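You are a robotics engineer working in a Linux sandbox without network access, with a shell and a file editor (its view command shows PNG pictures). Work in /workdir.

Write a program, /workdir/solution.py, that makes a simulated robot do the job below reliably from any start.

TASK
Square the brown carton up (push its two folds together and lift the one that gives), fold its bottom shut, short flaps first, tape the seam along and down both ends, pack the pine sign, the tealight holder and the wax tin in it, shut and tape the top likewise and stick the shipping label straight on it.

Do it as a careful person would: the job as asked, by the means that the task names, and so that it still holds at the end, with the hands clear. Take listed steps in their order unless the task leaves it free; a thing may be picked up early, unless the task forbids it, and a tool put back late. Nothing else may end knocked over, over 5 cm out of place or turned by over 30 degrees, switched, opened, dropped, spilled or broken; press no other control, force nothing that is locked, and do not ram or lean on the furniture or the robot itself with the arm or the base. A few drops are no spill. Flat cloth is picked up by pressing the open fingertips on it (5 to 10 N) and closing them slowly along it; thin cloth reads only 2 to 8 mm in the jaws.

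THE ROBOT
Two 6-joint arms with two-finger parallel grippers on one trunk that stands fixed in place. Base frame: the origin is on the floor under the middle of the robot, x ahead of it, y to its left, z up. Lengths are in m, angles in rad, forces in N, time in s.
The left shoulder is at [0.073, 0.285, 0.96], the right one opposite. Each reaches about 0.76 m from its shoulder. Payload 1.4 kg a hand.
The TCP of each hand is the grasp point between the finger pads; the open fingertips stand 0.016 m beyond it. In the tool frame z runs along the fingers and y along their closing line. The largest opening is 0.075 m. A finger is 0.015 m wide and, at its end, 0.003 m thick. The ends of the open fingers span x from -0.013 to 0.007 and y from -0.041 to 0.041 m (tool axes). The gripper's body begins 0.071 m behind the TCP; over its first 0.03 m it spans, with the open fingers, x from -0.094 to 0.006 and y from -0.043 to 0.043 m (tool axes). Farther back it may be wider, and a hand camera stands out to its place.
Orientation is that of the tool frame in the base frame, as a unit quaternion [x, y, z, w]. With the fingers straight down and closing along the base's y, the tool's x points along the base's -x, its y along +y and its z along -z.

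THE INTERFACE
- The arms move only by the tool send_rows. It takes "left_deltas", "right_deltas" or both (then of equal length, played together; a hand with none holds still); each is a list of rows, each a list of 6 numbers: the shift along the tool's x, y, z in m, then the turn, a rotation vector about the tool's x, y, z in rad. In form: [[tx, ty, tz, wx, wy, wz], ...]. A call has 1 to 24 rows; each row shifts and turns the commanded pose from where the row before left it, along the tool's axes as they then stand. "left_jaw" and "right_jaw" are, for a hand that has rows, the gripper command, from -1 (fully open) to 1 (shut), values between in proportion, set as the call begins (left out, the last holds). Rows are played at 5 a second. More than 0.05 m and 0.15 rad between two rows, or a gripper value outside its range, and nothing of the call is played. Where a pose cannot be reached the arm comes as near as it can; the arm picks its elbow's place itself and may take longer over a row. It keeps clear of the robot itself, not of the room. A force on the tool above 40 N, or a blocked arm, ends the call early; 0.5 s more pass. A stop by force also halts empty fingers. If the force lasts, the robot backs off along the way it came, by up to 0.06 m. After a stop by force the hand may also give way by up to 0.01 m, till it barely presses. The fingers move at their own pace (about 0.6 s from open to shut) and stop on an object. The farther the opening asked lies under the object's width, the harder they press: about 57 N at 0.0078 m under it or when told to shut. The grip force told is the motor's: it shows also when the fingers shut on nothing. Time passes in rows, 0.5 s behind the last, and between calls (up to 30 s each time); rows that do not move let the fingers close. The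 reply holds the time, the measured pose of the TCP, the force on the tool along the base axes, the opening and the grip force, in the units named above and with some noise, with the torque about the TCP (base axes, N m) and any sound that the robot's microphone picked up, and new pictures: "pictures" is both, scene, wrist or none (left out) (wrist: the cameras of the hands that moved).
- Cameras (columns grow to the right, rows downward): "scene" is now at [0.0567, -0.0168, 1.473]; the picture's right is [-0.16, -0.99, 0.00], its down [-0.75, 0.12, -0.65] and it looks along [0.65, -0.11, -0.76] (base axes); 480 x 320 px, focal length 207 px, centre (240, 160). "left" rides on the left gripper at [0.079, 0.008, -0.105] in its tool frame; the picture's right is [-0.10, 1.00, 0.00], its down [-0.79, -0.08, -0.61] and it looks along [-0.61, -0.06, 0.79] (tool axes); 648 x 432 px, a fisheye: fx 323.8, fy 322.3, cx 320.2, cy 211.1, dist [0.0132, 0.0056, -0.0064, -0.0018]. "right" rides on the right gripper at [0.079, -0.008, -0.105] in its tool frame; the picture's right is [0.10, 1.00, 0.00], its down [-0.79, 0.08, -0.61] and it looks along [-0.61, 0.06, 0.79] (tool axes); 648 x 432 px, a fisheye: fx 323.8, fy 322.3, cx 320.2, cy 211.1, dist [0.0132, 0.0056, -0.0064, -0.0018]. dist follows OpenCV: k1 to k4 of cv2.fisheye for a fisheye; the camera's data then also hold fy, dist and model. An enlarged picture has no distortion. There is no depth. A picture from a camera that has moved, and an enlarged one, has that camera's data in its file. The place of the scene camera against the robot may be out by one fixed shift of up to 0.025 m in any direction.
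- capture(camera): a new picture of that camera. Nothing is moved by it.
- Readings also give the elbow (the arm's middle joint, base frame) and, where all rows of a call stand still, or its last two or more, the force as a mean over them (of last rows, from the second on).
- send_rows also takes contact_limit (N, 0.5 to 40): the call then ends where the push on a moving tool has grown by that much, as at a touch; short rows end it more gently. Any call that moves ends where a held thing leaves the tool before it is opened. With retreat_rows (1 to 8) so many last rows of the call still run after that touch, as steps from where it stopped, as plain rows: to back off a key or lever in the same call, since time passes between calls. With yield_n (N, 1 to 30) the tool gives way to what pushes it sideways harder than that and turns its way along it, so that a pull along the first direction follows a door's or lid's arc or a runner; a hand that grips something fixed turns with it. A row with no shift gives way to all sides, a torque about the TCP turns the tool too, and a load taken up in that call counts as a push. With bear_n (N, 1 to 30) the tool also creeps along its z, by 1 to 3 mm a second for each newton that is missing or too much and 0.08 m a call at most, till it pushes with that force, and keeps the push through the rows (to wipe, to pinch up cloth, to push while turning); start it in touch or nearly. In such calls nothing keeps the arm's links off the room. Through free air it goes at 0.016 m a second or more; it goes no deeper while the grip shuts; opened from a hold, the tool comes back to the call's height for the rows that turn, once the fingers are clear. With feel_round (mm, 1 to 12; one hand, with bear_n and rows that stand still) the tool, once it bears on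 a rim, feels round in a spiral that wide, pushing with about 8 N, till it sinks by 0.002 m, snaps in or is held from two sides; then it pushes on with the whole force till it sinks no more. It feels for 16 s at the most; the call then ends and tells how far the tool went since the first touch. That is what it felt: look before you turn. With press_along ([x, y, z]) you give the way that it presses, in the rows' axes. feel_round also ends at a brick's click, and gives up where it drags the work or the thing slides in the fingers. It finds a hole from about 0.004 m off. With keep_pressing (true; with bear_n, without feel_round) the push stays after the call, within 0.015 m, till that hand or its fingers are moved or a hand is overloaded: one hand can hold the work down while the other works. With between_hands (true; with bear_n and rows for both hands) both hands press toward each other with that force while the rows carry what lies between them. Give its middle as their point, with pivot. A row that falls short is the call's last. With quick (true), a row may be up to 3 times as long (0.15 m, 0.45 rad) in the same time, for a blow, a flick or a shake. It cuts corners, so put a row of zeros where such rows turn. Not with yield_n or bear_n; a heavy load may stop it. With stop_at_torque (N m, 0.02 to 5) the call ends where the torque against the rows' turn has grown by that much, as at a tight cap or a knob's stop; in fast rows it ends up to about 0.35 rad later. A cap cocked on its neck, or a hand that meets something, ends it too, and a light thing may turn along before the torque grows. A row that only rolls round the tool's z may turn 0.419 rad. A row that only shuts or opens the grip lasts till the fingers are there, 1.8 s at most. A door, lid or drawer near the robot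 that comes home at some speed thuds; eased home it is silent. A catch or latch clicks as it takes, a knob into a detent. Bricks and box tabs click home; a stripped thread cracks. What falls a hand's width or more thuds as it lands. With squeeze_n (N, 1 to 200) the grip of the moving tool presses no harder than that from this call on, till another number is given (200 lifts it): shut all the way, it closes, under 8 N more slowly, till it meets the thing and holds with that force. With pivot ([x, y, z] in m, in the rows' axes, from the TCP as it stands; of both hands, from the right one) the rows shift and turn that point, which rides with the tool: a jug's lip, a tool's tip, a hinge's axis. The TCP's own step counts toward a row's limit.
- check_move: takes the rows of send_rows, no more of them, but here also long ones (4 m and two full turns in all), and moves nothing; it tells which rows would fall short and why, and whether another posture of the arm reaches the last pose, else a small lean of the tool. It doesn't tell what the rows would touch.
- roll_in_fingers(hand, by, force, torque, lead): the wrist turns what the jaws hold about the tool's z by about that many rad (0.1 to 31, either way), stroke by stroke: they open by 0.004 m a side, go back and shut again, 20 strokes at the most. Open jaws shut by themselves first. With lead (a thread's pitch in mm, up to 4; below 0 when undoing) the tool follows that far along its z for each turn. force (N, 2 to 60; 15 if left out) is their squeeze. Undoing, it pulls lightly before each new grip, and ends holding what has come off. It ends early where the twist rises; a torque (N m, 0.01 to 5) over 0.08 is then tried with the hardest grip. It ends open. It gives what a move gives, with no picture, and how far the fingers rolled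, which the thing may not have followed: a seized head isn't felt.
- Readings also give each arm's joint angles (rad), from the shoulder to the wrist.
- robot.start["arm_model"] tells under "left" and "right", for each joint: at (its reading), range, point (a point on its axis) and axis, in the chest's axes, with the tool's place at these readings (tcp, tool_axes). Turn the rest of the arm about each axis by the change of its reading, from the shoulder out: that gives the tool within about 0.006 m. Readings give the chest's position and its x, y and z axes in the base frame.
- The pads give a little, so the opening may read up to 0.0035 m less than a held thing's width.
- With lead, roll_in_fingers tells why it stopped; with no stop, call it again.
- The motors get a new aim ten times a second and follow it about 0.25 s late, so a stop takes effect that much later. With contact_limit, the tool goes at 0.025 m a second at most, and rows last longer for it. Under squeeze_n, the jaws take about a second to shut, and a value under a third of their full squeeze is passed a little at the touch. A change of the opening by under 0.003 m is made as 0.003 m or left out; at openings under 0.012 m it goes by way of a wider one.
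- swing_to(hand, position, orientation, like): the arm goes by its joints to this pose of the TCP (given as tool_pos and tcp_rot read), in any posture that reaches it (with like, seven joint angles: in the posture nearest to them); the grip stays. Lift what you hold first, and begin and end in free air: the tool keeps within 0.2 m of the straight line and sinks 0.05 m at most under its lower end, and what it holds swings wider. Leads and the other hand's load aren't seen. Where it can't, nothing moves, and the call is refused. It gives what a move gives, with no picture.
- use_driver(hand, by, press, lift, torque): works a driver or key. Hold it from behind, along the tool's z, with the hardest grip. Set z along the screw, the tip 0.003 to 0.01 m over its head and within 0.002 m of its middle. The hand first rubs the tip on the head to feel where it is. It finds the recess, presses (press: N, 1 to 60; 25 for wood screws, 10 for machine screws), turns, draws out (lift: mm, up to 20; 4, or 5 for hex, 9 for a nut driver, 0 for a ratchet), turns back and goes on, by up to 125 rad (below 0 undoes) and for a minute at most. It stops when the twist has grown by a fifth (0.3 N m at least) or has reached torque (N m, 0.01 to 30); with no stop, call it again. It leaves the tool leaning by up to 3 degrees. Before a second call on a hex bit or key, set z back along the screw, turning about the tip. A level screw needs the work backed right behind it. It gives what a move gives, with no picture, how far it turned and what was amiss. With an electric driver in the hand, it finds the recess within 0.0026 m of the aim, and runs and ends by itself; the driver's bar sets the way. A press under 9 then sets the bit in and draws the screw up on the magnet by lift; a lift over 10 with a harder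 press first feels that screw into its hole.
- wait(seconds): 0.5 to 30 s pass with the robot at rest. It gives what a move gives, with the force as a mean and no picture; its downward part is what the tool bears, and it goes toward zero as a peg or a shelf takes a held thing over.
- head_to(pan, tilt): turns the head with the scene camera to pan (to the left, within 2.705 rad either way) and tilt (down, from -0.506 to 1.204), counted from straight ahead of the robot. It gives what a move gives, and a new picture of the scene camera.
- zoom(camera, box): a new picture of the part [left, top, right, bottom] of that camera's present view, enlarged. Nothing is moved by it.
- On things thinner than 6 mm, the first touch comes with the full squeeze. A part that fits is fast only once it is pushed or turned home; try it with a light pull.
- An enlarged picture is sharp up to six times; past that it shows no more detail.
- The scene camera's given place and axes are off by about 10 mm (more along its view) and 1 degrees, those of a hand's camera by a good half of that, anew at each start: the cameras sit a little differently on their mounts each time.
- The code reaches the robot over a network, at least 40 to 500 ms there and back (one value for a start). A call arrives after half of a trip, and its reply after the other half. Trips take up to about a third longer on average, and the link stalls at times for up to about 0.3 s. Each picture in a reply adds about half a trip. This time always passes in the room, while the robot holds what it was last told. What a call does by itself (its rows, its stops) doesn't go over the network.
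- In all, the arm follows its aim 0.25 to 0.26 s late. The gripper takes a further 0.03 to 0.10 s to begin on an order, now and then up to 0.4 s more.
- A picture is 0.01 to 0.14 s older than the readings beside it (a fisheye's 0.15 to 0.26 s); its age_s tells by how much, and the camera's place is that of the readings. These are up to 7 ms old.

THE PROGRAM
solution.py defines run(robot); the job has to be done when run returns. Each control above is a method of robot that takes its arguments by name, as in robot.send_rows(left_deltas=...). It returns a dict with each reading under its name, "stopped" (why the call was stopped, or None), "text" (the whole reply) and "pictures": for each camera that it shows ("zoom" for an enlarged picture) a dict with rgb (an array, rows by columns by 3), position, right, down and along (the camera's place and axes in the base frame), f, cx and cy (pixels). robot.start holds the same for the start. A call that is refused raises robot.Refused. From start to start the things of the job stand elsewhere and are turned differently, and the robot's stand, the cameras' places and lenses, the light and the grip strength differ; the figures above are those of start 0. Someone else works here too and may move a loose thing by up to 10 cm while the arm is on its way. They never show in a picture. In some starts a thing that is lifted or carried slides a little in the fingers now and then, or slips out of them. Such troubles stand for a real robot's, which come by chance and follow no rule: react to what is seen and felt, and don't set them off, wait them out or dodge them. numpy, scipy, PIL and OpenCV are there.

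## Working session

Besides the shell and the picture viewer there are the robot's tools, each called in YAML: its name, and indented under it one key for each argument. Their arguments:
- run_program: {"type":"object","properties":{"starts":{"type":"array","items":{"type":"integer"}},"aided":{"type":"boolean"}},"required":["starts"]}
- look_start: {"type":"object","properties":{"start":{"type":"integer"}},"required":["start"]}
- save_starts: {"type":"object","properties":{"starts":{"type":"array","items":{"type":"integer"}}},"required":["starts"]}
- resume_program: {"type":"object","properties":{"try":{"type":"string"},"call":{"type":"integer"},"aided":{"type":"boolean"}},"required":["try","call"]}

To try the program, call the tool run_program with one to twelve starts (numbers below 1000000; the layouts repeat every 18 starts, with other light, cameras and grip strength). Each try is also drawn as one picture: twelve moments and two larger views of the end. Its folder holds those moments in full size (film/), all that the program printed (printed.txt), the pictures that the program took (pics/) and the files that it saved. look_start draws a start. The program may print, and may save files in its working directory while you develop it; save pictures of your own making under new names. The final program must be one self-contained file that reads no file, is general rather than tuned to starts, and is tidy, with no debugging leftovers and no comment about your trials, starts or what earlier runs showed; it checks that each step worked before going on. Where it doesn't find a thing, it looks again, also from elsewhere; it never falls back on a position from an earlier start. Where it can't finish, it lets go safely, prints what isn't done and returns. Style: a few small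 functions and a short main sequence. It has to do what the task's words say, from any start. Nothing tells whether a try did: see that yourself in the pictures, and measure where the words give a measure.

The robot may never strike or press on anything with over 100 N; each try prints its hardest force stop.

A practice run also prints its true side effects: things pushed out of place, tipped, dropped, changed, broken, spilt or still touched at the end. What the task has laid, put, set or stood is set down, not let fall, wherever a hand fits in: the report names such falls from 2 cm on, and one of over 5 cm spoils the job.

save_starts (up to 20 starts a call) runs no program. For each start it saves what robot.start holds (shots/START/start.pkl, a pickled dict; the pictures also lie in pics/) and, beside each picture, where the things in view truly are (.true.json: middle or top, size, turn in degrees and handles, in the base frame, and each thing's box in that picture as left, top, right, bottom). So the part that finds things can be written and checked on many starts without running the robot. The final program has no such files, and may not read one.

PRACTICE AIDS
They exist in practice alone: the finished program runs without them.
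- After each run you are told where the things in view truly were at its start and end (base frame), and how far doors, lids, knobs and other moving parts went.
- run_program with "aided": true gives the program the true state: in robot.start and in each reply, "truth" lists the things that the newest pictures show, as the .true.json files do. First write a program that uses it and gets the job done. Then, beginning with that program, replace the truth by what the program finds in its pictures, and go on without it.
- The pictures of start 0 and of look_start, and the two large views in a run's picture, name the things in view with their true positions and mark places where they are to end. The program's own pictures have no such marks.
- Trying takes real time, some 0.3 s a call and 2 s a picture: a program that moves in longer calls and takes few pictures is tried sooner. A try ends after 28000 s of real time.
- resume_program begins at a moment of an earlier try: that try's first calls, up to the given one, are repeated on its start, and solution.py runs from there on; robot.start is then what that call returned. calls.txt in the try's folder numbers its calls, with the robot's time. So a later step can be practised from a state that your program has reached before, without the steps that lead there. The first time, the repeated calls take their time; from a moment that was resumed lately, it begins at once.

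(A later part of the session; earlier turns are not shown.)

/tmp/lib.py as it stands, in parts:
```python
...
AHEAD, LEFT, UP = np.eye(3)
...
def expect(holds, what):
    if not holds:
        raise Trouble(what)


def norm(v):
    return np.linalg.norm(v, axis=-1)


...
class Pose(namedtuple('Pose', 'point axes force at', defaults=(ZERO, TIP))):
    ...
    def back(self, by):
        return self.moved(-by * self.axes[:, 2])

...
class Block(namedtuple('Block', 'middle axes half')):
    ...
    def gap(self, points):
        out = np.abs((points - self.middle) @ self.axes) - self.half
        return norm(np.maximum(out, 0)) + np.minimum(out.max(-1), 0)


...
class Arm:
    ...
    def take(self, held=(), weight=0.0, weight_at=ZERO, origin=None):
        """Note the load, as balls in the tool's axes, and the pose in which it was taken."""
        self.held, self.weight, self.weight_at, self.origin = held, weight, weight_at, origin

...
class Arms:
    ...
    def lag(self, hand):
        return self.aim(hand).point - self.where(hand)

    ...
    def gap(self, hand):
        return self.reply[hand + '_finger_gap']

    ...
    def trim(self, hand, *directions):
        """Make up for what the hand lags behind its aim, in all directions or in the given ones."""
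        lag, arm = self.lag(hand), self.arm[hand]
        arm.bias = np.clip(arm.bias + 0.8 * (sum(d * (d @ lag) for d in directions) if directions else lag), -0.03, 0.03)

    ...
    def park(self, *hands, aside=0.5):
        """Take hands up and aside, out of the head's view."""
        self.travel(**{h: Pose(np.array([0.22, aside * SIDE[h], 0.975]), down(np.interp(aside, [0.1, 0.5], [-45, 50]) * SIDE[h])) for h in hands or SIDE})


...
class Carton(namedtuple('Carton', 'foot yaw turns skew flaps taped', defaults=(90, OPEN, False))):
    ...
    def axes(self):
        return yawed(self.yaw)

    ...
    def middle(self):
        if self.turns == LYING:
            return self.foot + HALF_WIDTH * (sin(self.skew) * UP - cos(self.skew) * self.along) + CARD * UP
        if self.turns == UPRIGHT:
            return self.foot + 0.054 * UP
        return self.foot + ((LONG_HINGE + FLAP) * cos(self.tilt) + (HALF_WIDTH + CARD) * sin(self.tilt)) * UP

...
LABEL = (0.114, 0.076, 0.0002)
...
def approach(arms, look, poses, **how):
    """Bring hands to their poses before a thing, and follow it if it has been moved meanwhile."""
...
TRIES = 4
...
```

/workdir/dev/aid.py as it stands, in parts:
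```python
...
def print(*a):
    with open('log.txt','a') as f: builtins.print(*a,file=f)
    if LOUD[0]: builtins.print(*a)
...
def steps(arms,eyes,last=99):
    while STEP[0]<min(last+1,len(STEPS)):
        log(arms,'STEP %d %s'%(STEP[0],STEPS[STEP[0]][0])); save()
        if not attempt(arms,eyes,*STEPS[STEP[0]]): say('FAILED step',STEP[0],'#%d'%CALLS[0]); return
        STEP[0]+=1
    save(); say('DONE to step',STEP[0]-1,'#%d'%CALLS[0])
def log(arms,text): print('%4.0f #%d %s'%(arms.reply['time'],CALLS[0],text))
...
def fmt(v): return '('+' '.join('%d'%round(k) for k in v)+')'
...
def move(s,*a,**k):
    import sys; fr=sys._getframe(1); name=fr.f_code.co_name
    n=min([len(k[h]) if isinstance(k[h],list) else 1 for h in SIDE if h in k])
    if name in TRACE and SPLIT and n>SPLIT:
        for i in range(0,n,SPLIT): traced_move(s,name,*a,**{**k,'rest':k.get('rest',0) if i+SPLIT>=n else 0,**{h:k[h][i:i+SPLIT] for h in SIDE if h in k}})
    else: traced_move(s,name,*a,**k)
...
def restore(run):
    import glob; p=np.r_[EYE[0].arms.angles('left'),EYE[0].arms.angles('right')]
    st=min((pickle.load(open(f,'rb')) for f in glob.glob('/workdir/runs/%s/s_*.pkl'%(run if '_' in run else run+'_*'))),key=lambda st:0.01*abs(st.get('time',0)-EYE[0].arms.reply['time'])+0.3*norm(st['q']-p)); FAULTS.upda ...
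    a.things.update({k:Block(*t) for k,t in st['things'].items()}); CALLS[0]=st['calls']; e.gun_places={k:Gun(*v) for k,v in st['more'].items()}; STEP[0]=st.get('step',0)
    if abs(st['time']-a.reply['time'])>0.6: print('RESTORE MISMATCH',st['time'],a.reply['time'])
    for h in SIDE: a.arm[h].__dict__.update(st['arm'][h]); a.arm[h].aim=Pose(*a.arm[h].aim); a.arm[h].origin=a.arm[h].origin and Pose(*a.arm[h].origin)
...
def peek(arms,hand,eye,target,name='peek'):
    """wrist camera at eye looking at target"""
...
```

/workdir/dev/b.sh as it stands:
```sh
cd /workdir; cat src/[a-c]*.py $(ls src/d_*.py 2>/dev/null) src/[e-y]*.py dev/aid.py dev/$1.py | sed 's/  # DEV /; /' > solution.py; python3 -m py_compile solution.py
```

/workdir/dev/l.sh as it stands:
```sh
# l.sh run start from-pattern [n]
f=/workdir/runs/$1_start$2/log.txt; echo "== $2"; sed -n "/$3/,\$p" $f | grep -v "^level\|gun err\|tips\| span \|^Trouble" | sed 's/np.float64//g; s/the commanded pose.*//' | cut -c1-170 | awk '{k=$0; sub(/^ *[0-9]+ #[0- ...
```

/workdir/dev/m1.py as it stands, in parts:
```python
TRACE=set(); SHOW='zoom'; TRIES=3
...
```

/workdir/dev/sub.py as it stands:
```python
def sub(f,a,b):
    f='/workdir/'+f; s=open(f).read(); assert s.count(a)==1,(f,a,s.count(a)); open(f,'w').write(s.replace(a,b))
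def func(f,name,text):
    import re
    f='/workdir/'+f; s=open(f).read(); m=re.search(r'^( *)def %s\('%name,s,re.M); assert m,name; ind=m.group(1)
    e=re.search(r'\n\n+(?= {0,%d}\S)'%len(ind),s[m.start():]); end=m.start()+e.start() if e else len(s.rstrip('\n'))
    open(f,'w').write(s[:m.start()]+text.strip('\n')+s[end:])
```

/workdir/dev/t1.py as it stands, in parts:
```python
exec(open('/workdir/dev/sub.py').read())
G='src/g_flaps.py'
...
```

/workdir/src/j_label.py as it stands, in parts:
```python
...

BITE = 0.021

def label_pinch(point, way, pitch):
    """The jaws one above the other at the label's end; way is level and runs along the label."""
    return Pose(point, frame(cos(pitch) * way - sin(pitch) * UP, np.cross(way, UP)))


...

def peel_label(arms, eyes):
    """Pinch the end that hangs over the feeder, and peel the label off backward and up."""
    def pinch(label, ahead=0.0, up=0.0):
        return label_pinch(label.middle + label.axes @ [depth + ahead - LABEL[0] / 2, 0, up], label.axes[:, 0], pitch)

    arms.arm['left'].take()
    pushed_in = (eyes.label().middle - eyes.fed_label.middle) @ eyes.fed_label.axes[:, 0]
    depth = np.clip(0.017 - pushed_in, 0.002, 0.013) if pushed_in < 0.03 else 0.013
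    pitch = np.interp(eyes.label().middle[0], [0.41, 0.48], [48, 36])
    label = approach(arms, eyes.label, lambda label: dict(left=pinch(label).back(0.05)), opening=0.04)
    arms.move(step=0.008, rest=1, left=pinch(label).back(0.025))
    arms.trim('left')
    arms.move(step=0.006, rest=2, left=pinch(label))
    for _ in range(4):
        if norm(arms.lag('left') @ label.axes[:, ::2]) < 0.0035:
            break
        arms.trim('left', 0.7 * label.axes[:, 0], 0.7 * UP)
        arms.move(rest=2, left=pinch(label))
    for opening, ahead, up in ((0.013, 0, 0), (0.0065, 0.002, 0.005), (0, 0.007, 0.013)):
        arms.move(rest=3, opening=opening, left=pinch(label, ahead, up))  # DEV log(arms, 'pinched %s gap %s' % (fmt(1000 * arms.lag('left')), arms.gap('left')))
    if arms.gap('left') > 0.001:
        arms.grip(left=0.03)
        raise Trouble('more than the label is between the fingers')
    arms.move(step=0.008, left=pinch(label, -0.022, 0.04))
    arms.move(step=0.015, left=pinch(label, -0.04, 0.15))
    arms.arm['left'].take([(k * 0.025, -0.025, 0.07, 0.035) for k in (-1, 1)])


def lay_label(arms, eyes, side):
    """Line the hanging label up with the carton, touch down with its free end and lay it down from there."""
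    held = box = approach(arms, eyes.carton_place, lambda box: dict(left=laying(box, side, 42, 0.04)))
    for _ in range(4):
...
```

```bash
cd /workdir && python3 - <<'E'
exec(open('/workdir/dev/sub.py').read())
func('src/j_label.py','peel_label','''def peel_label(arms, eyes):
    """Pinch the end that hangs over the feeder, less deeply if the feeder's edge is caught, and peel the label off backward and up."""
    def pinch(label, depth, up=0.0):
        return label_pinch(label.middle + label.axes @ [depth - LABEL[0] / 2, 0, up], label.axes[:, 0], pitch)

    def pinches(label, depth):
        arms.move(step=0.006, rest=2, left=pinch(label, depth))
        for _ in range(4):
            if norm(arms.lag('left') @ label.axes[:, ::2]) < 0.0035:
                break
            arms.trim('left', 0.7 * label.axes[:, 0], 0.7 * UP)
            arms.move(rest=2, left=pinch(label, depth))
        for opening, ahead, up in ((0.013, 0, 0), (0.0065, 0.002, 0.005), (0, 0.007, 0.013)):
            arms.move(rest=3, opening=opening, left=pinch(label, depth + ahead, up))  # DEV log(arms, 'pinched %s gap %s' % (fmt(1000 * arms.lag('left')), arms.gap('left')))
        if arms.gap('left') < 0.001:
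            return True
        arms.move(rest=3, opening=0.03, left=pinch(label, depth))
        return False

    arms.arm['left'].take()
    pushed_in = (eyes.label().middle - eyes.fed_label.middle) @ eyes.fed_label.axes[:, 0]
    depth = np.clip(0.013 - pushed_in, 0.002, 0.009) if pushed_in < 0.03 else 0.009
    pitch = np.interp(eyes.label().middle[0], [0.41, 0.48], [48, 36])
    label = approach(arms, eyes.label, lambda label: dict(left=pinch(label, depth).back(0.05)), opening=0.04)
    arms.move(step=0.008, rest=1, left=pinch(label, depth).back(0.025))
    arms.trim('left')
    expect(any(pinches(label, depth - less) for less in (0, 0.005, 0.01)), 'more than the label is between the fingers')
    arms.move(step=0.008, left=pinch(label, depth - 0.022, 0.04))
    arms.move(step=0.015, left=pinch(label, depth - 0.04, 0.15))
    arms.arm['left'].take([(k * 0.025, -0.025, 0.07, 0.035) for k in (-1, 1)])
''')
sub('src/j_label.py','BITE = 0.021','BITE = 0.017')
E
cat > dev/m3.py <<'E'
LOUD=[1]; TRIES=1
def main(arms,eyes):
    restore('240_start342')
    steps(arms,eyes)
E
sh dev/b.sh m3
```

```text
(no output)
```

resume_program:
  try: "240_start342"
  call: 661
  aided: true

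```text
start 342: the program ran to its end; ended at 1664 s after 60 calls; force stops 1, the hardest at 40 N; side effects: none; picture: runs/241_start342/film.png
truly, at the start (base frame, m): pine sign middle [0.583, -0.487, 0.764], turned -94.0 degrees; brown carton inside top [0.386, -0.092, 0.818], turned -93.0 degrees; tealight holder middle [0.458, -0.525, 0.775], turned -100.0 degrees; wax tin middle [0.468, -0.427, 0.769], turned -96.0 degrees; shipping label middle [0.627, 0.351, 0.83], turned -87.0 degrees; brown carton left bottom flap middle [0.347, -0.06, 0.748], turned to 0.0 degrees (shut 90.0, open 0.0); brown carton front bottom flap middle [0.341, -0.089, 0.742], turned to 0.0 degrees (shut 90.0, open 0.0); brown carton left wall middle [0.432, -0.064, 0.748], turned to 2.0 degrees (shut 90.0, open 0.0); brown carton back bottom flap middle [0.334, -0.239, 0.751], turned to 0.0 degrees (shut 90.0, open 0.0); brown carton left top flap middle [0.516, -0.068, 0.748], turned to 0.0 degrees (shut 90.0, open 0.0); brown carton right bottom flap middle [0.337, -0.269, 0.744], turned to -0.0 degrees (shut 90.0, open 0.0); brown carton front top flap middle [0.519, -0.098, 0.742], turned to 0.0 degrees (shut 90.0, open 0.0); brown carton back wall middle [0.423, -0.243, 0.751], turned to 178.0 degrees (shut 90.0, open 0.0); red work board middle [0.513, -0.48, 0.747], turned -96.0 degrees; brown carton back top flap middle [0.512, -0.248, 0.751], turned to 0.0 degrees (shut 90.0, open 0.0); red tape gun middle [0.562, 0.209, 0.784], turned 3.0 degrees
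truly, at the end (base frame, m): brown carton middle [0.465, -0.011, 0.792], turned -98.0 degrees; pine sign middle [0.433, 0.0, 0.757], turned -93.0 degrees; brown carton inside top [0.389, 0.0, 0.748], turned -98.0 degrees; tealight holder middle [0.344, 0.008, 0.764], turned -8.0 degrees; wax tin middle [0.422, 0.0, 0.78], turned 35.0 degrees; shipping label middle [0.362, -0.005, 0.845], turned 170.0 degrees; red work board middle [0.513, -0.48, 0.747], turned -96.0 degrees
truly, parts that move: brown carton left bottom flap turns from 90 (shut) to 0 (open) degrees: 0 at the start, -43.8 to 172 on the way, 89.8 at the end; brown carton front bottom flap turns from 90 (shut) to 0 (open) degrees: 0 at the start, -1.5 to 90.7 on the way, 90 at the end; brown carton left wall turns from 90 (shut) to 0 (open) degrees: 2 at the start, 2 to 135 on the way, 91 at the end; brown carton back bottom flap turns from 90 (shut) to 0 (open) degrees: 0 at the start, -14.7 to 90.5 on the way, 90.1 at the end; brown carton left top flap turns from 90 (shut) to 0 (open) degrees: 0 at the start, -69 to 172 on the way, 94.9 at the end; brown carton right bottom flap turns from 90 (shut) to 0 (open) degrees: -0 at the start, -44.2 to 172 on the way, 89.8 at the end; brown carton front top flap turns from 90 (shut) to 0 (open) degrees: 0 at the start, -2 to 90.7 on the way, 90.7 at the end; brown carton back wall turns from 90 (shut) to 0 (open) degrees: 178 at the start, 45 to 178 on the way, 89 at the end
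1535 #661 STEP 15 laying the label on
label [0.625 0.356 2.692]
1535 #663 BOX 3 (0.388 0.004) y-8 a90[90 90 90 90] ?
1535 #663 > peel_label
label [0.625 0.356 2.726]
label [0.625 0.356 2.565]
label [0.625 0.356 2.679]
label [0.625 0.356 3.091]
1551 #671 pinched (0 -2 -1) gap 0.0129
1552 #672 pinched (3 -1 7) gap 0.0059
1554 #673 pinched (-6 -2 -13) gap 0.0
1559 #675 > lay_label
1564 #678 BOX 3 (0.388 0.004) y-8 a90[90 90 90 90] TRUE 3 (0.389 0.000) y-8 a91[90 90 95 99]
held label [  0.353   0.028 -96.765   0.948  -0.737  36.887  15.064] {'name': 'shipping label', 'centre': [0.354, -0.015, 0.897], 'size': [0.076, 0.114, 0.0], 'yaw': 172.0, 'tilt': 48, 'foot_top_z': [0.857, 0.937]}
1567 #680 off [ 0.007  0.003 -0.02 ] askew -1.4
held label [  0.36    0.028 -98.5     0.948  -0.05   34.53   17.198] {'name': 'shipping label', 'centre': [0.361, -0.015, 0.897], 'size': [0.076, 0.114, 0.0], 'yaw': 171.0, 'tilt': 47, 'foot_top_z': [0.857, 0.938]}
1570 #682 off [ 0.003  0.004 -0.023] askew 0.4
1595 #690 STEP 16 rubbing the label on
1595 #691 BOX 3 (0.388 0.007) y-8 a90[90 90 90 90] TRUE 3 (0.389 0.002) y-8 a91[90 90 94 99]
1606 #695 BOX 3 (0.388 0.007) y-7 a90[90 90 90 90] TRUE 3 (0.389 0.002) y-8 a91[90 90 94 99]
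1618 #701 BOX 3 (0.388 0.007) y-7 a90[90 90 90 90] TRUE 3 (0.389 0.002) y-8 a91[90 90 94 99]
1633 #709 BOX 3 (0.388 0.007) y-7 a90[90 90 90 90] TRUE 3 (0.389 0.002) y-8 a91[90 91 95 99]
stuck [  3. -12.] -0.4 {'name': 'shipping label', 'centre': [0.362, -0.005, 0.845], 'size': [0.076, 0.114, 0.0], 'yaw': 170.0, 'tilt': 0, 'foot_top_z': [0.844, 0.845]}
DONE to step 16 #720
```

```bash
cd /workdir && cat > dev/m3.py <<'E'
LOUD=[1]; TRIES=1; TRACE={'pinches'}; SHOW='left'; FORCES=True
def main(arms,eyes):
    restore('240_start342')
    l=eyes.label()
    peek(arms,'left',l.middle+np.array([-0.05,0.17,0.0]),l.middle+np.array([-0.04,0,-0.01]))
    arms.park()
    peel_label(arms,eyes)
E
sh dev/b.sh m3
```

```text
(no output)
```

resume_program:
  try: "240_start342"
  call: 661
  aided: true

```text
start 342: the program ran to its end; ended at 1582 s after 23 calls; force stops 0; side effects: order label is still touched; picture: runs/242_start342/film.png
truly, at the start (base frame, m): pine sign middle [0.583, -0.487, 0.764], turned -94.0 degrees; brown carton inside top [0.386, -0.092, 0.818], turned -93.0 degrees; tealight holder middle [0.458, -0.525, 0.775], turned -100.0 degrees; wax tin middle [0.468, -0.427, 0.769], turned -96.0 degrees; shipping label middle [0.627, 0.351, 0.83], turned -87.0 degrees; brown carton left bottom flap middle [0.347, -0.06, 0.748], turned to 0.0 degrees (shut 90.0, open 0.0); brown carton front bottom flap middle [0.341, -0.089, 0.742], turned to 0.0 degrees (shut 90.0, open 0.0); brown carton left wall middle [0.432, -0.064, 0.748], turned to 2.0 degrees (shut 90.0, open 0.0); brown carton back bottom flap middle [0.334, -0.239, 0.751], turned to 0.0 degrees (shut 90.0, open 0.0); brown carton left top flap middle [0.516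, -0.068, 0.748], turned to 0.0 degrees (shut 90.0, open 0.0); brown carton right bottom flap middle [0.337, -0.269, 0.744], turned to -0.0 degrees (shut 90.0, open 0.0); brown carton front top flap middle [0.519, -0.098, 0.742], turned to 0.0 degrees (shut 90.0, open 0.0); brown carton back wall middle [0.423, -0.243, 0.751], turned to 178.0 degrees (shut 90.0, open 0.0); red work board middle [0.513, -0.48, 0.747], turned -96.0 degrees; brown carton back top flap middle [0.512, -0.248, 0.751], turned to 0.0 degrees (shut 90.0, open 0.0); red tape gun middle [0.562, 0.209, 0.784], turned 3.0 degrees
truly, at the end (base frame, m): brown carton middle [0.465, -0.012, 0.792], turned -98.0 degrees; shipping label middle [0.573, 0.34, 0.945], turned -88.0 degrees; label feeder middle [0.653, 0.352, 0.792], turned -87.0 degrees; red tape gun middle [0.564, 0.209, 0.784], turned 4.0 degrees; black work board middle [0.566, 0.276, 0.747], turned -87.0 degrees; red work board middle [0.513, -0.48, 0.747], turned -96.0 degrees; brown carton back wall middle [0.313, 0.012, 0.792], turned to 89.0 degrees (shut 90.0, open 0.0)
truly, parts that move: brown carton left bottom flap turns from 90 (shut) to 0 (open) degrees: 0 at the start, 0 to 0 on the way, 0 at the end; brown carton front bottom flap turns from 90 (shut) to 0 (open) degrees: 0 at the start, 0 to 0 on the way, 0 at the end; brown carton left wall turns from 90 (shut) to 0 (open) degrees: 2 at the start, 2 to 91 on the way, 91 at the end; brown carton back bottom flap turns from 90 (shut) to 0 (open) degrees: 0 at the start, 0 to 0 on the way, 0 at the end; brown carton left top flap turns from 90 (shut) to 0 (open) degrees: 0 at the start, 0 to 94.6 on the way, 94.6 at the end; brown carton right bottom flap turns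 from 90 (shut) to 0 (open) degrees: -0 at the start, -0 to -0 on the way, -0 at the end; brown carton front top flap turns from 90 (shut) to 0 (open) degrees: 0 at the start, 0 to 90.4 on the way, 90.4 at the end; brown carton back wall turns from 90 (shut) to 0 (open) degrees: 178 at the start, 89 to 178 on the way, 89 at the end
label [0.625 0.356 2.642]
1554 #667 > peel_label
label [0.625 0.356 3.086]
label [0.625 0.356 2.968]
label [0.625 0.356 2.873]
label [0.625 0.356 3.528]
1566 #675  .pinch L(-1 -1 -1)F(-7 0 4) T 3 (0.389 0.000) y-8 a91[90 90 95 90]
1569 #677  .pinch L(-2 -1 -2)F(-6 -1 3) T 3 (0.389 0.000) y-8 a91[90 90 95 90]
1569 #677 pinched (-2 -1 -2) gap 0.0129
1571 #679  .pinch L(-2 0 1)F(-3 1 -3) T 3 (0.389 0.000) y-8 a91[90 90 95 90]
1571 #679 pinched (-2 0 1) gap 0.0059
1574 #681  .pinch L(-4 -1 -7)F(-5 1 -2) T 3 (0.389 0.000) y-8 a91[90 90 95 90]
1574 #681 pinched (-4 -1 -7) gap 0.0
```

```bash
cd /workdir && python3 - <<'E'
import cv2,glob,numpy as np
f=sorted(glob.glob('/workdir/runs/242_start342/o_*.jpg')); print([x[-8:-4] for x in f])
f=[x for x in f if int(x[-8:-4]) in (664,665,666,675,677,679,681)][-5:]
im=[cv2.resize(cv2.imread(x),(450,300)) for x in f]; im+=[np.zeros_like(im[0])]*(6-len(im))
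cv2.imwrite('/workdir/pics/a.png',np.vstack([np.hstack(im[:3]),np.hstack(im[3:])]))
E
```

```text
['0662', '0665', '0668', '0669', '0670', '0672', '0675', '0677', '0679', '0681']
```

View /workdir/pics/a.png

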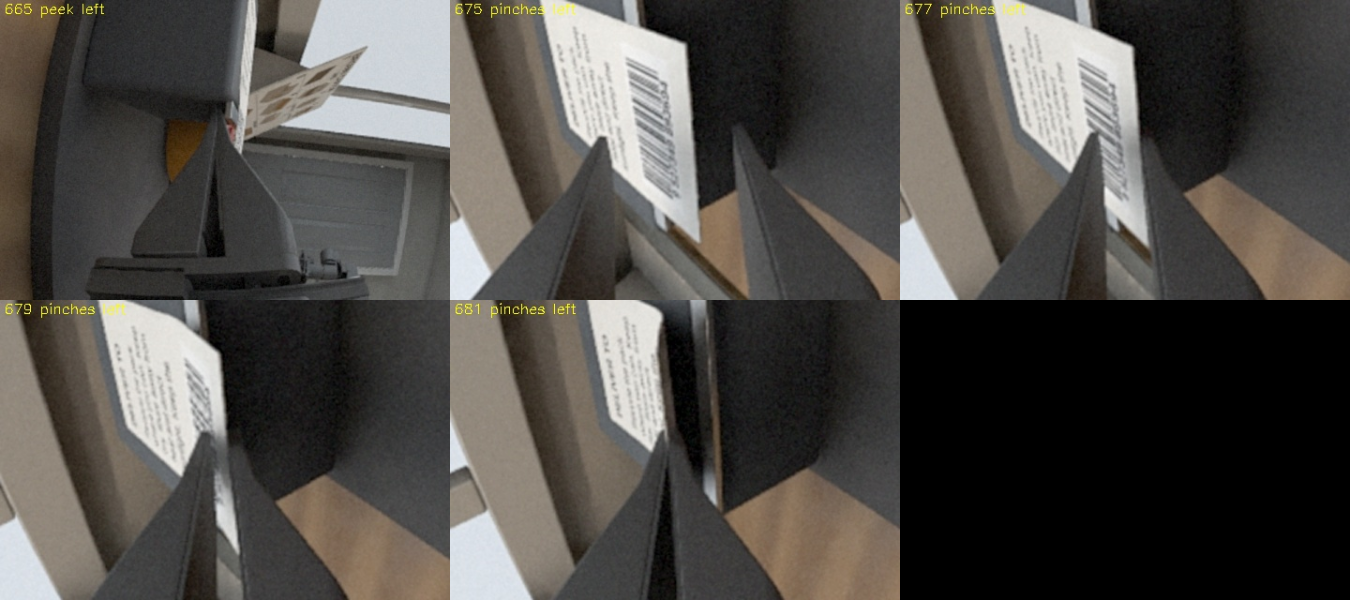

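```bash
cd /workdir && python3 - <<'E'
exec(open('/workdir/dev/sub.py').read())
sub('src/j_label.py','BITE = 0.017','BITE = 0.015')
sub('src/j_label.py','depth = np.clip(0.013 - pushed_in, 0.002, 0.009) if pushed_in < 0.03 else 0.009','depth = 0.002 if 0.005 < pushed_in < 0.03 else 0.007')
sub('src/j_label.py',"less deeply if the feeder's edge is caught","less deeply if the feeder's plate is caught")
E
sed -n 40,120p src/e_square.py; sh dev/l.sh 240 342 "STEP 2" 32; cat runs/240_start342/defl.txt | head -8
```

```text
    def hands(box, height=0.0, force=0.0):
        axes = {hand: aimed(box, np.interp(box.foot[0], [0.33, 0.45], [3, 18]), -15 * SIDE[hand]) for hand in SIDE}
        return {hand: Pose(box.foot + ahead * box.across + s * box.along + (0.008 + height) * UP, axes[hand], -force * UP)
                for hand, s in (('left', 0.05), ('right', -0.2))}

    def at(x, y):
        return box._replace(foot=on_table([x, y]), yaw=0)

    box = eyes.box
    goal = at(*best(lambda *place: fold_room(arms, at(*place)) - 0.02 * norm(at(*place).foot - eyes.site),
                    eyes.site[0] + np.arange(-0.01, 0.05, 0.01), np.arange(-0.1, 0.2, 0.004)))
    ahead = max(0, 0.335 - min(box.foot[0], goal.foot[0]))
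    for _ in range(4):
        if abs(box.foot[0] - goal.foot[0]) < 0.03 and abs(box.yaw) < 9 and fold_room(arms, box) > fold_room(arms, goal) - 0.008:
            return
        box = approach(arms, eyes.carton_place, lambda box: hands(box, 0.035), opening=0)
        arms.move(step=0.012, rest=1, **in_step(hands(box), hands(box, 0, 8), hands(goal, 0, 8)))
        for _ in range(2):
            for hand in SIDE:
                arms.trim(hand, AHEAD, LEFT)
            arms.move(rest=1, **hands(goal, 0, 8))
        arms.move(step=0.015, **in_step(hands(goal, 0, 2), hands(goal, 0.05)))
        box = eyes.carton(foot=goal.foot, yaw=0)


def push_folds(arms, eyes, slant):
    """Push the two folds together and lift the one that gives, till the carton leans the other way.
    Lying flat, it opens only when pushed just between its layers: one right finger rests on the table,
    and the hand's slant sets the edge of the other at that height."""
    def hands(box, skew, force=0.0, lean=22, out=0.0, height=0.0, press=0.0):
        box = box._replace(foot=box.foot - 0.012 * box.across)
        fixed, gives = box.foot + HALF_LENGTH * box.along + CARD * UP, box.fold(skew)
        way, ahead = unit(gives - fixed), np.interp(skew, [20, 70], [0, 12])
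        return dict(left=Pose(fixed + out * box.along + (level['left'] + height) * UP, aimed(box, ahead, -lean),
                              force * way * [1, 1, 0.3] - press * UP, TIP - 0.003 * LEFT),
                    right=Pose(gives - out * box.along + (level['right'] + height) * UP, aimed(box, ahead, slant),
                               -force * way - press * UP, TIP + 0.0065 * LEFT))

    def push(*stages, step=0.006, rest=2):
        arms.move(step=step, rest=rest, **in_step(*(hands(box, *stage) for stage in stages)))
        return arms.span()

    def release(skew, lean):
        arms.move(step=0.012, **in_step(*(hands(box, a, 0, lean) for a in np.linspace(skew, start, 5)), hands(box, start, 0, lean, 0.025, 0.05)))

    flat = eyes.box.skew < 15
    start, slant, level = (FLAT, slant, dict(left=0, right=0)) if flat else (eyes.box.skew, 10, dict(left=0, right=-0.02))
    box = approach(arms, eyes.carton_place, lambda box: hands(box, start, 0, 22, 0.013, 0.03), opening=dict(left=0, right=0.007))
    push((start, 0, 22, 0.013, -0.007), rest=1)
    level = {hand: min(0.005, level[hand] - 0.007 - arms.lag(hand)[2] * (flat or hand == 'left')) for hand in SIDE}  # DEV print('level', [round(-7 - 1000 * arms.lag(h)[2]) for h in SIDE], arms.gap('right'))
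    span = push((start, 0, 22, 0.013), (start, 4, 22, 0.013, 0, 2.5 * flat), (start, 5, 22, -0.003, 0, 2.5 * flat))
    for skew, force, least, most in FIRST_PUSHES if flat else ((start, 8, -1, 1), (max(45, start), 11, -1, 1)):
        closed = span - push((skew, force))  # DEV log(arms, 'span %d %d %.1f %.1f %s %s' % (skew, force, 1000 * (span - closed), 1000 * closed, fmt(1000 * arms.lag('left')), fmt(1000 * arms.lag('right'))))
        if not least < closed < most:
            push((skew, 6))
            return release(skew, 22)
    box = eyes.carton(skew=45)
    level['left'] += 0.006
    push((60, 8), (74, 6, 26), rest=0)
    box = box._replace(foot=box.foot + min(0, leaning_place(arms, box) - box.foot[1]) * box.along)
    push((76, 6, 27), step=0.01)
    box = eyes.carton(foot=box.foot + arms.lag('right') * [0, -1, 0], skew=76)
    if box.skew < 50:
        return arms.withdraw(*SIDE, by=0.06)
    level['left'] = arms.where('left')[2] - TABLE - CARD
    push((80, 5, 29), (90, 4, 35), (100, 4, 42), (110, 4, 50), (124, 4, 55), rest=15)
    start = 60
    release(124, 45)
    eyes.foresee(skew=75)


def at_fold(hand, box, style, out=0.0, height=0.0, force=0.0):
    """The shut fingers at the lying carton's lower fold; style: how far they point ahead and inward."""
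    outward, axes = SIDE[hand] * box.along, aimed(box, style[0], -SIDE[hand] * style[1])
    return Pose(box.foot + (HALF_LENGTH + CARD + out) * outward + (0.006 + height) * UP, axes, -force * outward)


def room_at_fold(arms, hand, box):
    return min(0.02, arms.room(['carton'], **{hand: [at_fold(hand, box, (10, 48), out, 0.015 + out / 2) for out in (0, 0.04, 0.08)]}))


== 342
 312 #136 STEP 2 squaring the carton up
 312 #137 > lay_out
 332 #145 BOX 0 (0.378 0.006) y1 a2
 332 #145 > push_folds
#150 T square_up>push_folds>push>play>play: the arm was stopped: stopped in row 7 (right hand): the force on the tool passed its limit at 40 N (the readin
 342 #151 > let_go
 356 #163 > lay_out
 356 #163 > push_folds
 395 #176 BOX 0 (0.383 0.008) y1 a2
 395 #176 > lay_out
 410 #184 BOX 0 (0.385 -0.000) y1 a2
 410 #184 > push_folds
 434 #196 BOX 0 (0.390 -0.000) y-0 a57
 442 #199 BOX 0 (0.397 -0.095) y-1 a84 TRUE 0 (0.395 -0.103) y-1 a88 OFF 0 3
 459 #203 BOX 0 (0.402 -0.110) y-1 a70
 459 #203 > press_over
 487 #212 BOX 0 (0.401 -0.143) y-1 a93
 487 #212 STEP 3 standing it bottom up
 487 #213 > stand_up
((0.025, 30), (0.008495420922394413))
 525 #228 BOX 1 (0.371 -0.005) y5 a84[ 0 -3 -2  3]
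 525 #228 STEP 4 easing the short bottom flaps
 525 #228 > ease_short_flaps
 560 #241 STEP 5 folding the short bottom flaps
 560 #242 BOX 1 (0.382 -0.015) y6 a88[ -1  -3 -12 -12]
 593 #256 BOX 1 (0.391 -0.013) y8 a88[-1 -3 92 96]
 593 #256 STEP 6 shutting and taping the bottom
 593 #257 > shut_long_flaps
 593 #258 > tow
 606 #261 BOX 1 (0.391 -0.013) y7 a88[ 3 -3 92 96] ?
 628 #271 BOX 1 (0.377 -0.007) y-27 a88[ 3 -3 92 96]
 631 #273 BOX 1 (0.387 -0.004) y-27 a88[ 3 -3 92 96] Q 0.98 0.15 0.91
113 pick_gun left 49 0.12 0.0 8.9 [ 0.01 -0.07 -0.04 -0.01  0.    0.02]
141 lay_out left 57 0.17 8.0 10.7 [0.02 0.03 0.05 0.08 0.05 0.05]
141 lay_out right 59 0.18 8.0 15.2 [0.04 0.06 0.05 0.07 0.04 0.03]
142 lay_out left 54 0.16 8.0 11.1 [0.01 0.03 0.05 0.07 0.04 0.05]
142 lay_out right 61 0.18 8.0 16.6 [0.03 0.05 0.06 0.07 0.04 0.04]
143 lay_out left 55 0.17 8.0 9.2 [0.   0.03 0.05 0.08 0.05 0.04]
143 lay_out right 66 0.21 8.0 15.6 [0.04 0.05 0.06 0.09 0.04 0.03]
169 push left 36 0.15 9.0 7.7 [-0.03 -0.    0.   -0.11 -0.1  -0.03]
```

```bash
cd /workdir && ls src && cat dev/b.sh dev/final.sh dev/m1.py && cat src/j_label.py
```

```text
a_geometry.py
b_arms.py
c_things.py
d_eyes.py
d_find.py
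d_gauge.py
d_head.py
e_square.py
f_turn.py
g_flaps.py
h_tape.py
i_pack.py
j_label.py
y_flow.py
z_main.py
cd /workdir; cat src/[a-c]*.py $(ls src/d_*.py 2>/dev/null) src/[e-y]*.py dev/aid.py dev/$1.py | sed 's/  # DEV /; /' > solution.py; python3 -m py_compile solution.py
cd /workdir; python3 - <<'P'
import glob,re
parts=[re.sub(r'  # DEV .*','',open(f).read()).strip('\n') for f in sorted(glob.glob('src/[a-z]*.py'))]
open('solution.py','w').write('\n\n\n'.join(parts)+'\n')
P
python3 -m py_compile solution.py; wc solution.py
TRACE=set(); SHOW='zoom'; TRIES=3
def main(arms,eyes):
    steps(arms,eyes)


# ---------------------------------------------------------------- the label

BITE = 0.015


def label_pinch(point, way, pitch):
    """The jaws one above the other at the label's end; way is level and runs along the label."""
    return Pose(point, frame(cos(pitch) * way - sin(pitch) * UP, np.cross(way, UP)))


def label_place(box, side):
    """On one of the long flaps, beside the seam."""
    return box.top + 0.03 * side * box.across


def laying(box, side, angle, lift=0.0):
    """The left hand, with the label's free end at its place and the label rising from there by angle."""
    end = label_place(box, side) - LABEL[0] / 2 * box.along
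    return label_pinch(end + (LABEL[0] - BITE) * (cos(angle) * box.along + sin(angle) * UP) + lift * UP, -box.along, 35)


def laying_side(arms, box):
    """The flap on which the left hand can lay the label, and the room that it has there."""
    def room(side):
        return min(0.015, arms.room(['carton'], 0.012, left=[laying(box, side, *how) for how in ((42, 0.035), (25, 0), (8, 0))]))

    side, = best(room, (-1, 1))
    return side, room(side)


def peel_label(arms, eyes):
    """Pinch the end that hangs over the feeder, less deeply if the feeder's plate is caught, and peel the label off backward and up."""
    def pinch(label, depth, up=0.0):
        return label_pinch(label.middle + label.axes @ [depth - LABEL[0] / 2, 0, up], label.axes[:, 0], pitch)

    def pinches(label, depth):
        arms.move(step=0.006, rest=2, left=pinch(label, depth))
        for _ in range(4):
            if norm(arms.lag('left') @ label.axes[:, ::2]) < 0.0035:
                break
            arms.trim('left', 0.7 * label.axes[:, 0], 0.7 * UP)
            arms.move(rest=2, left=pinch(label, depth))
        for opening, ahead, up in ((0.013, 0, 0), (0.0065, 0.002, 0.005), (0, 0.007, 0.013)):
            arms.move(rest=3, opening=opening, left=pinch(label, depth + ahead, up))  # DEV log(arms, 'pinched %s gap %s' % (fmt(1000 * arms.lag('left')), arms.gap('left')))
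        if arms.gap('left') < 0.001:
            return True
        arms.move(rest=3, opening=0.03, left=pinch(label, depth))
        return False

    arms.arm['left'].take()
    pushed_in = (eyes.label().middle - eyes.fed_label.middle) @ eyes.fed_label.axes[:, 0]
    depth = 0.002 if 0.005 < pushed_in < 0.03 else 0.007
    pitch = np.interp(eyes.label().middle[0], [0.41, 0.48], [48, 36])
    label = approach(arms, eyes.label, lambda label: dict(left=pinch(label, depth).back(0.05)), opening=0.04)
    arms.move(step=0.008, rest=1, left=pinch(label, depth).back(0.025))
    arms.trim('left')
    expect(any(pinches(label, depth - less) for less in (0, 0.005, 0.01)), 'more than the label is between the fingers')
    arms.move(step=0.008, left=pinch(label, depth - 0.022, 0.04))
    arms.move(step=0.015, left=pinch(label, depth - 0.04, 0.15))
    arms.arm['left'].take([(k * 0.025, -0.025, 0.07, 0.035) for k in (-1, 1)])


def lay_label(arms, eyes, side):
    """Line the hanging label up with the carton, touch down with its free end and lay it down from there."""
    held = box = approach(arms, eyes.carton_place, lambda box: dict(left=laying(box, side, 42, 0.04)))
    for _ in range(4):
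        arms.move(step=0.01, rest=3, left=laying(held, side, 42, 0.025))
        end, yaw = eyes.held_label(*arms.reading('left'))
        off, askew = label_place(box, side) - LABEL[0] / 2 * box.along - end, wrap(box.yaw - 90 - yaw)  # DEV log(arms, 'off %s askew %.1f' % (off, askew))
        if norm(off[:2]) < 0.006 and abs(askew) < 1.5:
            break
        turned = held._replace(yaw=held.yaw + askew)
        held = turned._replace(foot=held.foot + (off + laying(held, side, 90).point - laying(turned, side, 90).point) * [1, 1, 0])
    arms.arm['left'].take()
    arms.move(step=0.006, rest=1, left=laying(held, side, 42, 0.022 + off[2]))
    held = held._replace(foot=held.foot + box.along * (box.along @ (box.foot - held.foot)))
    arms.move(step=0.006, rest=2, left=[laying(held, side, angle) for angle in (30, 18, 8)])


def release_label(arms, box, side):
    """Hold the label down with the right fingers while the left ones let go."""
    def finger(*how):
        return on_seam('right', box, -0.035, 0.03 * side, *how)

    pinch = arms.aim('left')
    arms.travel(right=finger(0, 0.025), opening=0)
    arms.move(step=0.008, rest=1, right=[finger(), finger(8)])
    arms.grip(left=0.012)
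    arms.move(step=0.006, left=[pinch.moved(0.03 * box.along + 0.003 * UP), pinch.moved(0.06 * box.along + 0.03 * UP)])
    arms.move(step=0.012, right=[finger(), finger(0, 0.03)])


def put_label(arms, eyes):
    """Turn the carton so that the label can be laid, and bring the label from its feeder, unless it is in the hand already."""
    if eyes.label_waits():
        if laying_side(arms, eyes.carton())[1] < 0.012:
            slide(arms, eyes, eyes.site, -8)
            arms.park()
        peel_label(arms, eyes)
    eyes.label_side = laying_side(arms, eyes.box)[0]
    lay_label(arms, eyes, eyes.label_side)
    release_label(arms, eyes.box, eyes.label_side)


def rub_label(arms, eyes):
    """Stroke the label on while the left hand holds the carton, and see that it is straight."""
    def finger(along, *how):
        return on_seam('right', box, along, 0.03 * eyes.label_side, *how)

    def holder(*how):
        return on_seam('left', box, 0.085, -0.02 * eyes.label_side, *how)

    box = eyes.carton()
    arms.travel(left=holder(0, 0.03), right=finger(-0.04, 0, 0.03), opening=0)
    arms.move(step=0.008, rest=1, left=[holder(), holder(13)])
    for opening in (0, 0.048, 0.024):
        arms.move(opening=opening, right=finger(-0.04, 0, 0.02))
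        box = eyes.carton()
        arms.reach(right=finger(0.05, 0, 0.014))
        arms.move(step=0.008, rest=1, right=[finger(0.05), finger(0.05, 7)])
        arms.move(step=0.015, rest=1, right=finger(-0.058, 7))
        arms.move(step=0.012, right=[finger(-0.055), finger(-0.05, 0, 0.02)])
    arms.withdraw(*SIDE)
    arms.park()
    expect(abs(eyes.stuck_label(label_place(eyes.carton(), eyes.label_side))) < 8, 'the label is not straight')
```

```bash
cd /workdir && sh dev/b.sh m1 && python3 -c "
print([(s,s%18) for s in range(353,380)])"
```

```text
[(353, 11), (354, 12), (355, 13), (356, 14), (357, 15), (358, 16), (359, 17), (360, 0), (361, 1), (362, 2), (363, 3), (364, 4), (365, 5), (366, 6), (367, 7), (368, 8), (369, 9), (370, 10), (371, 11), (372, 12), (373, 13), (374, 14), (375, 15), (376, 16), (377, 17), (378, 0), (379, 1)]
```

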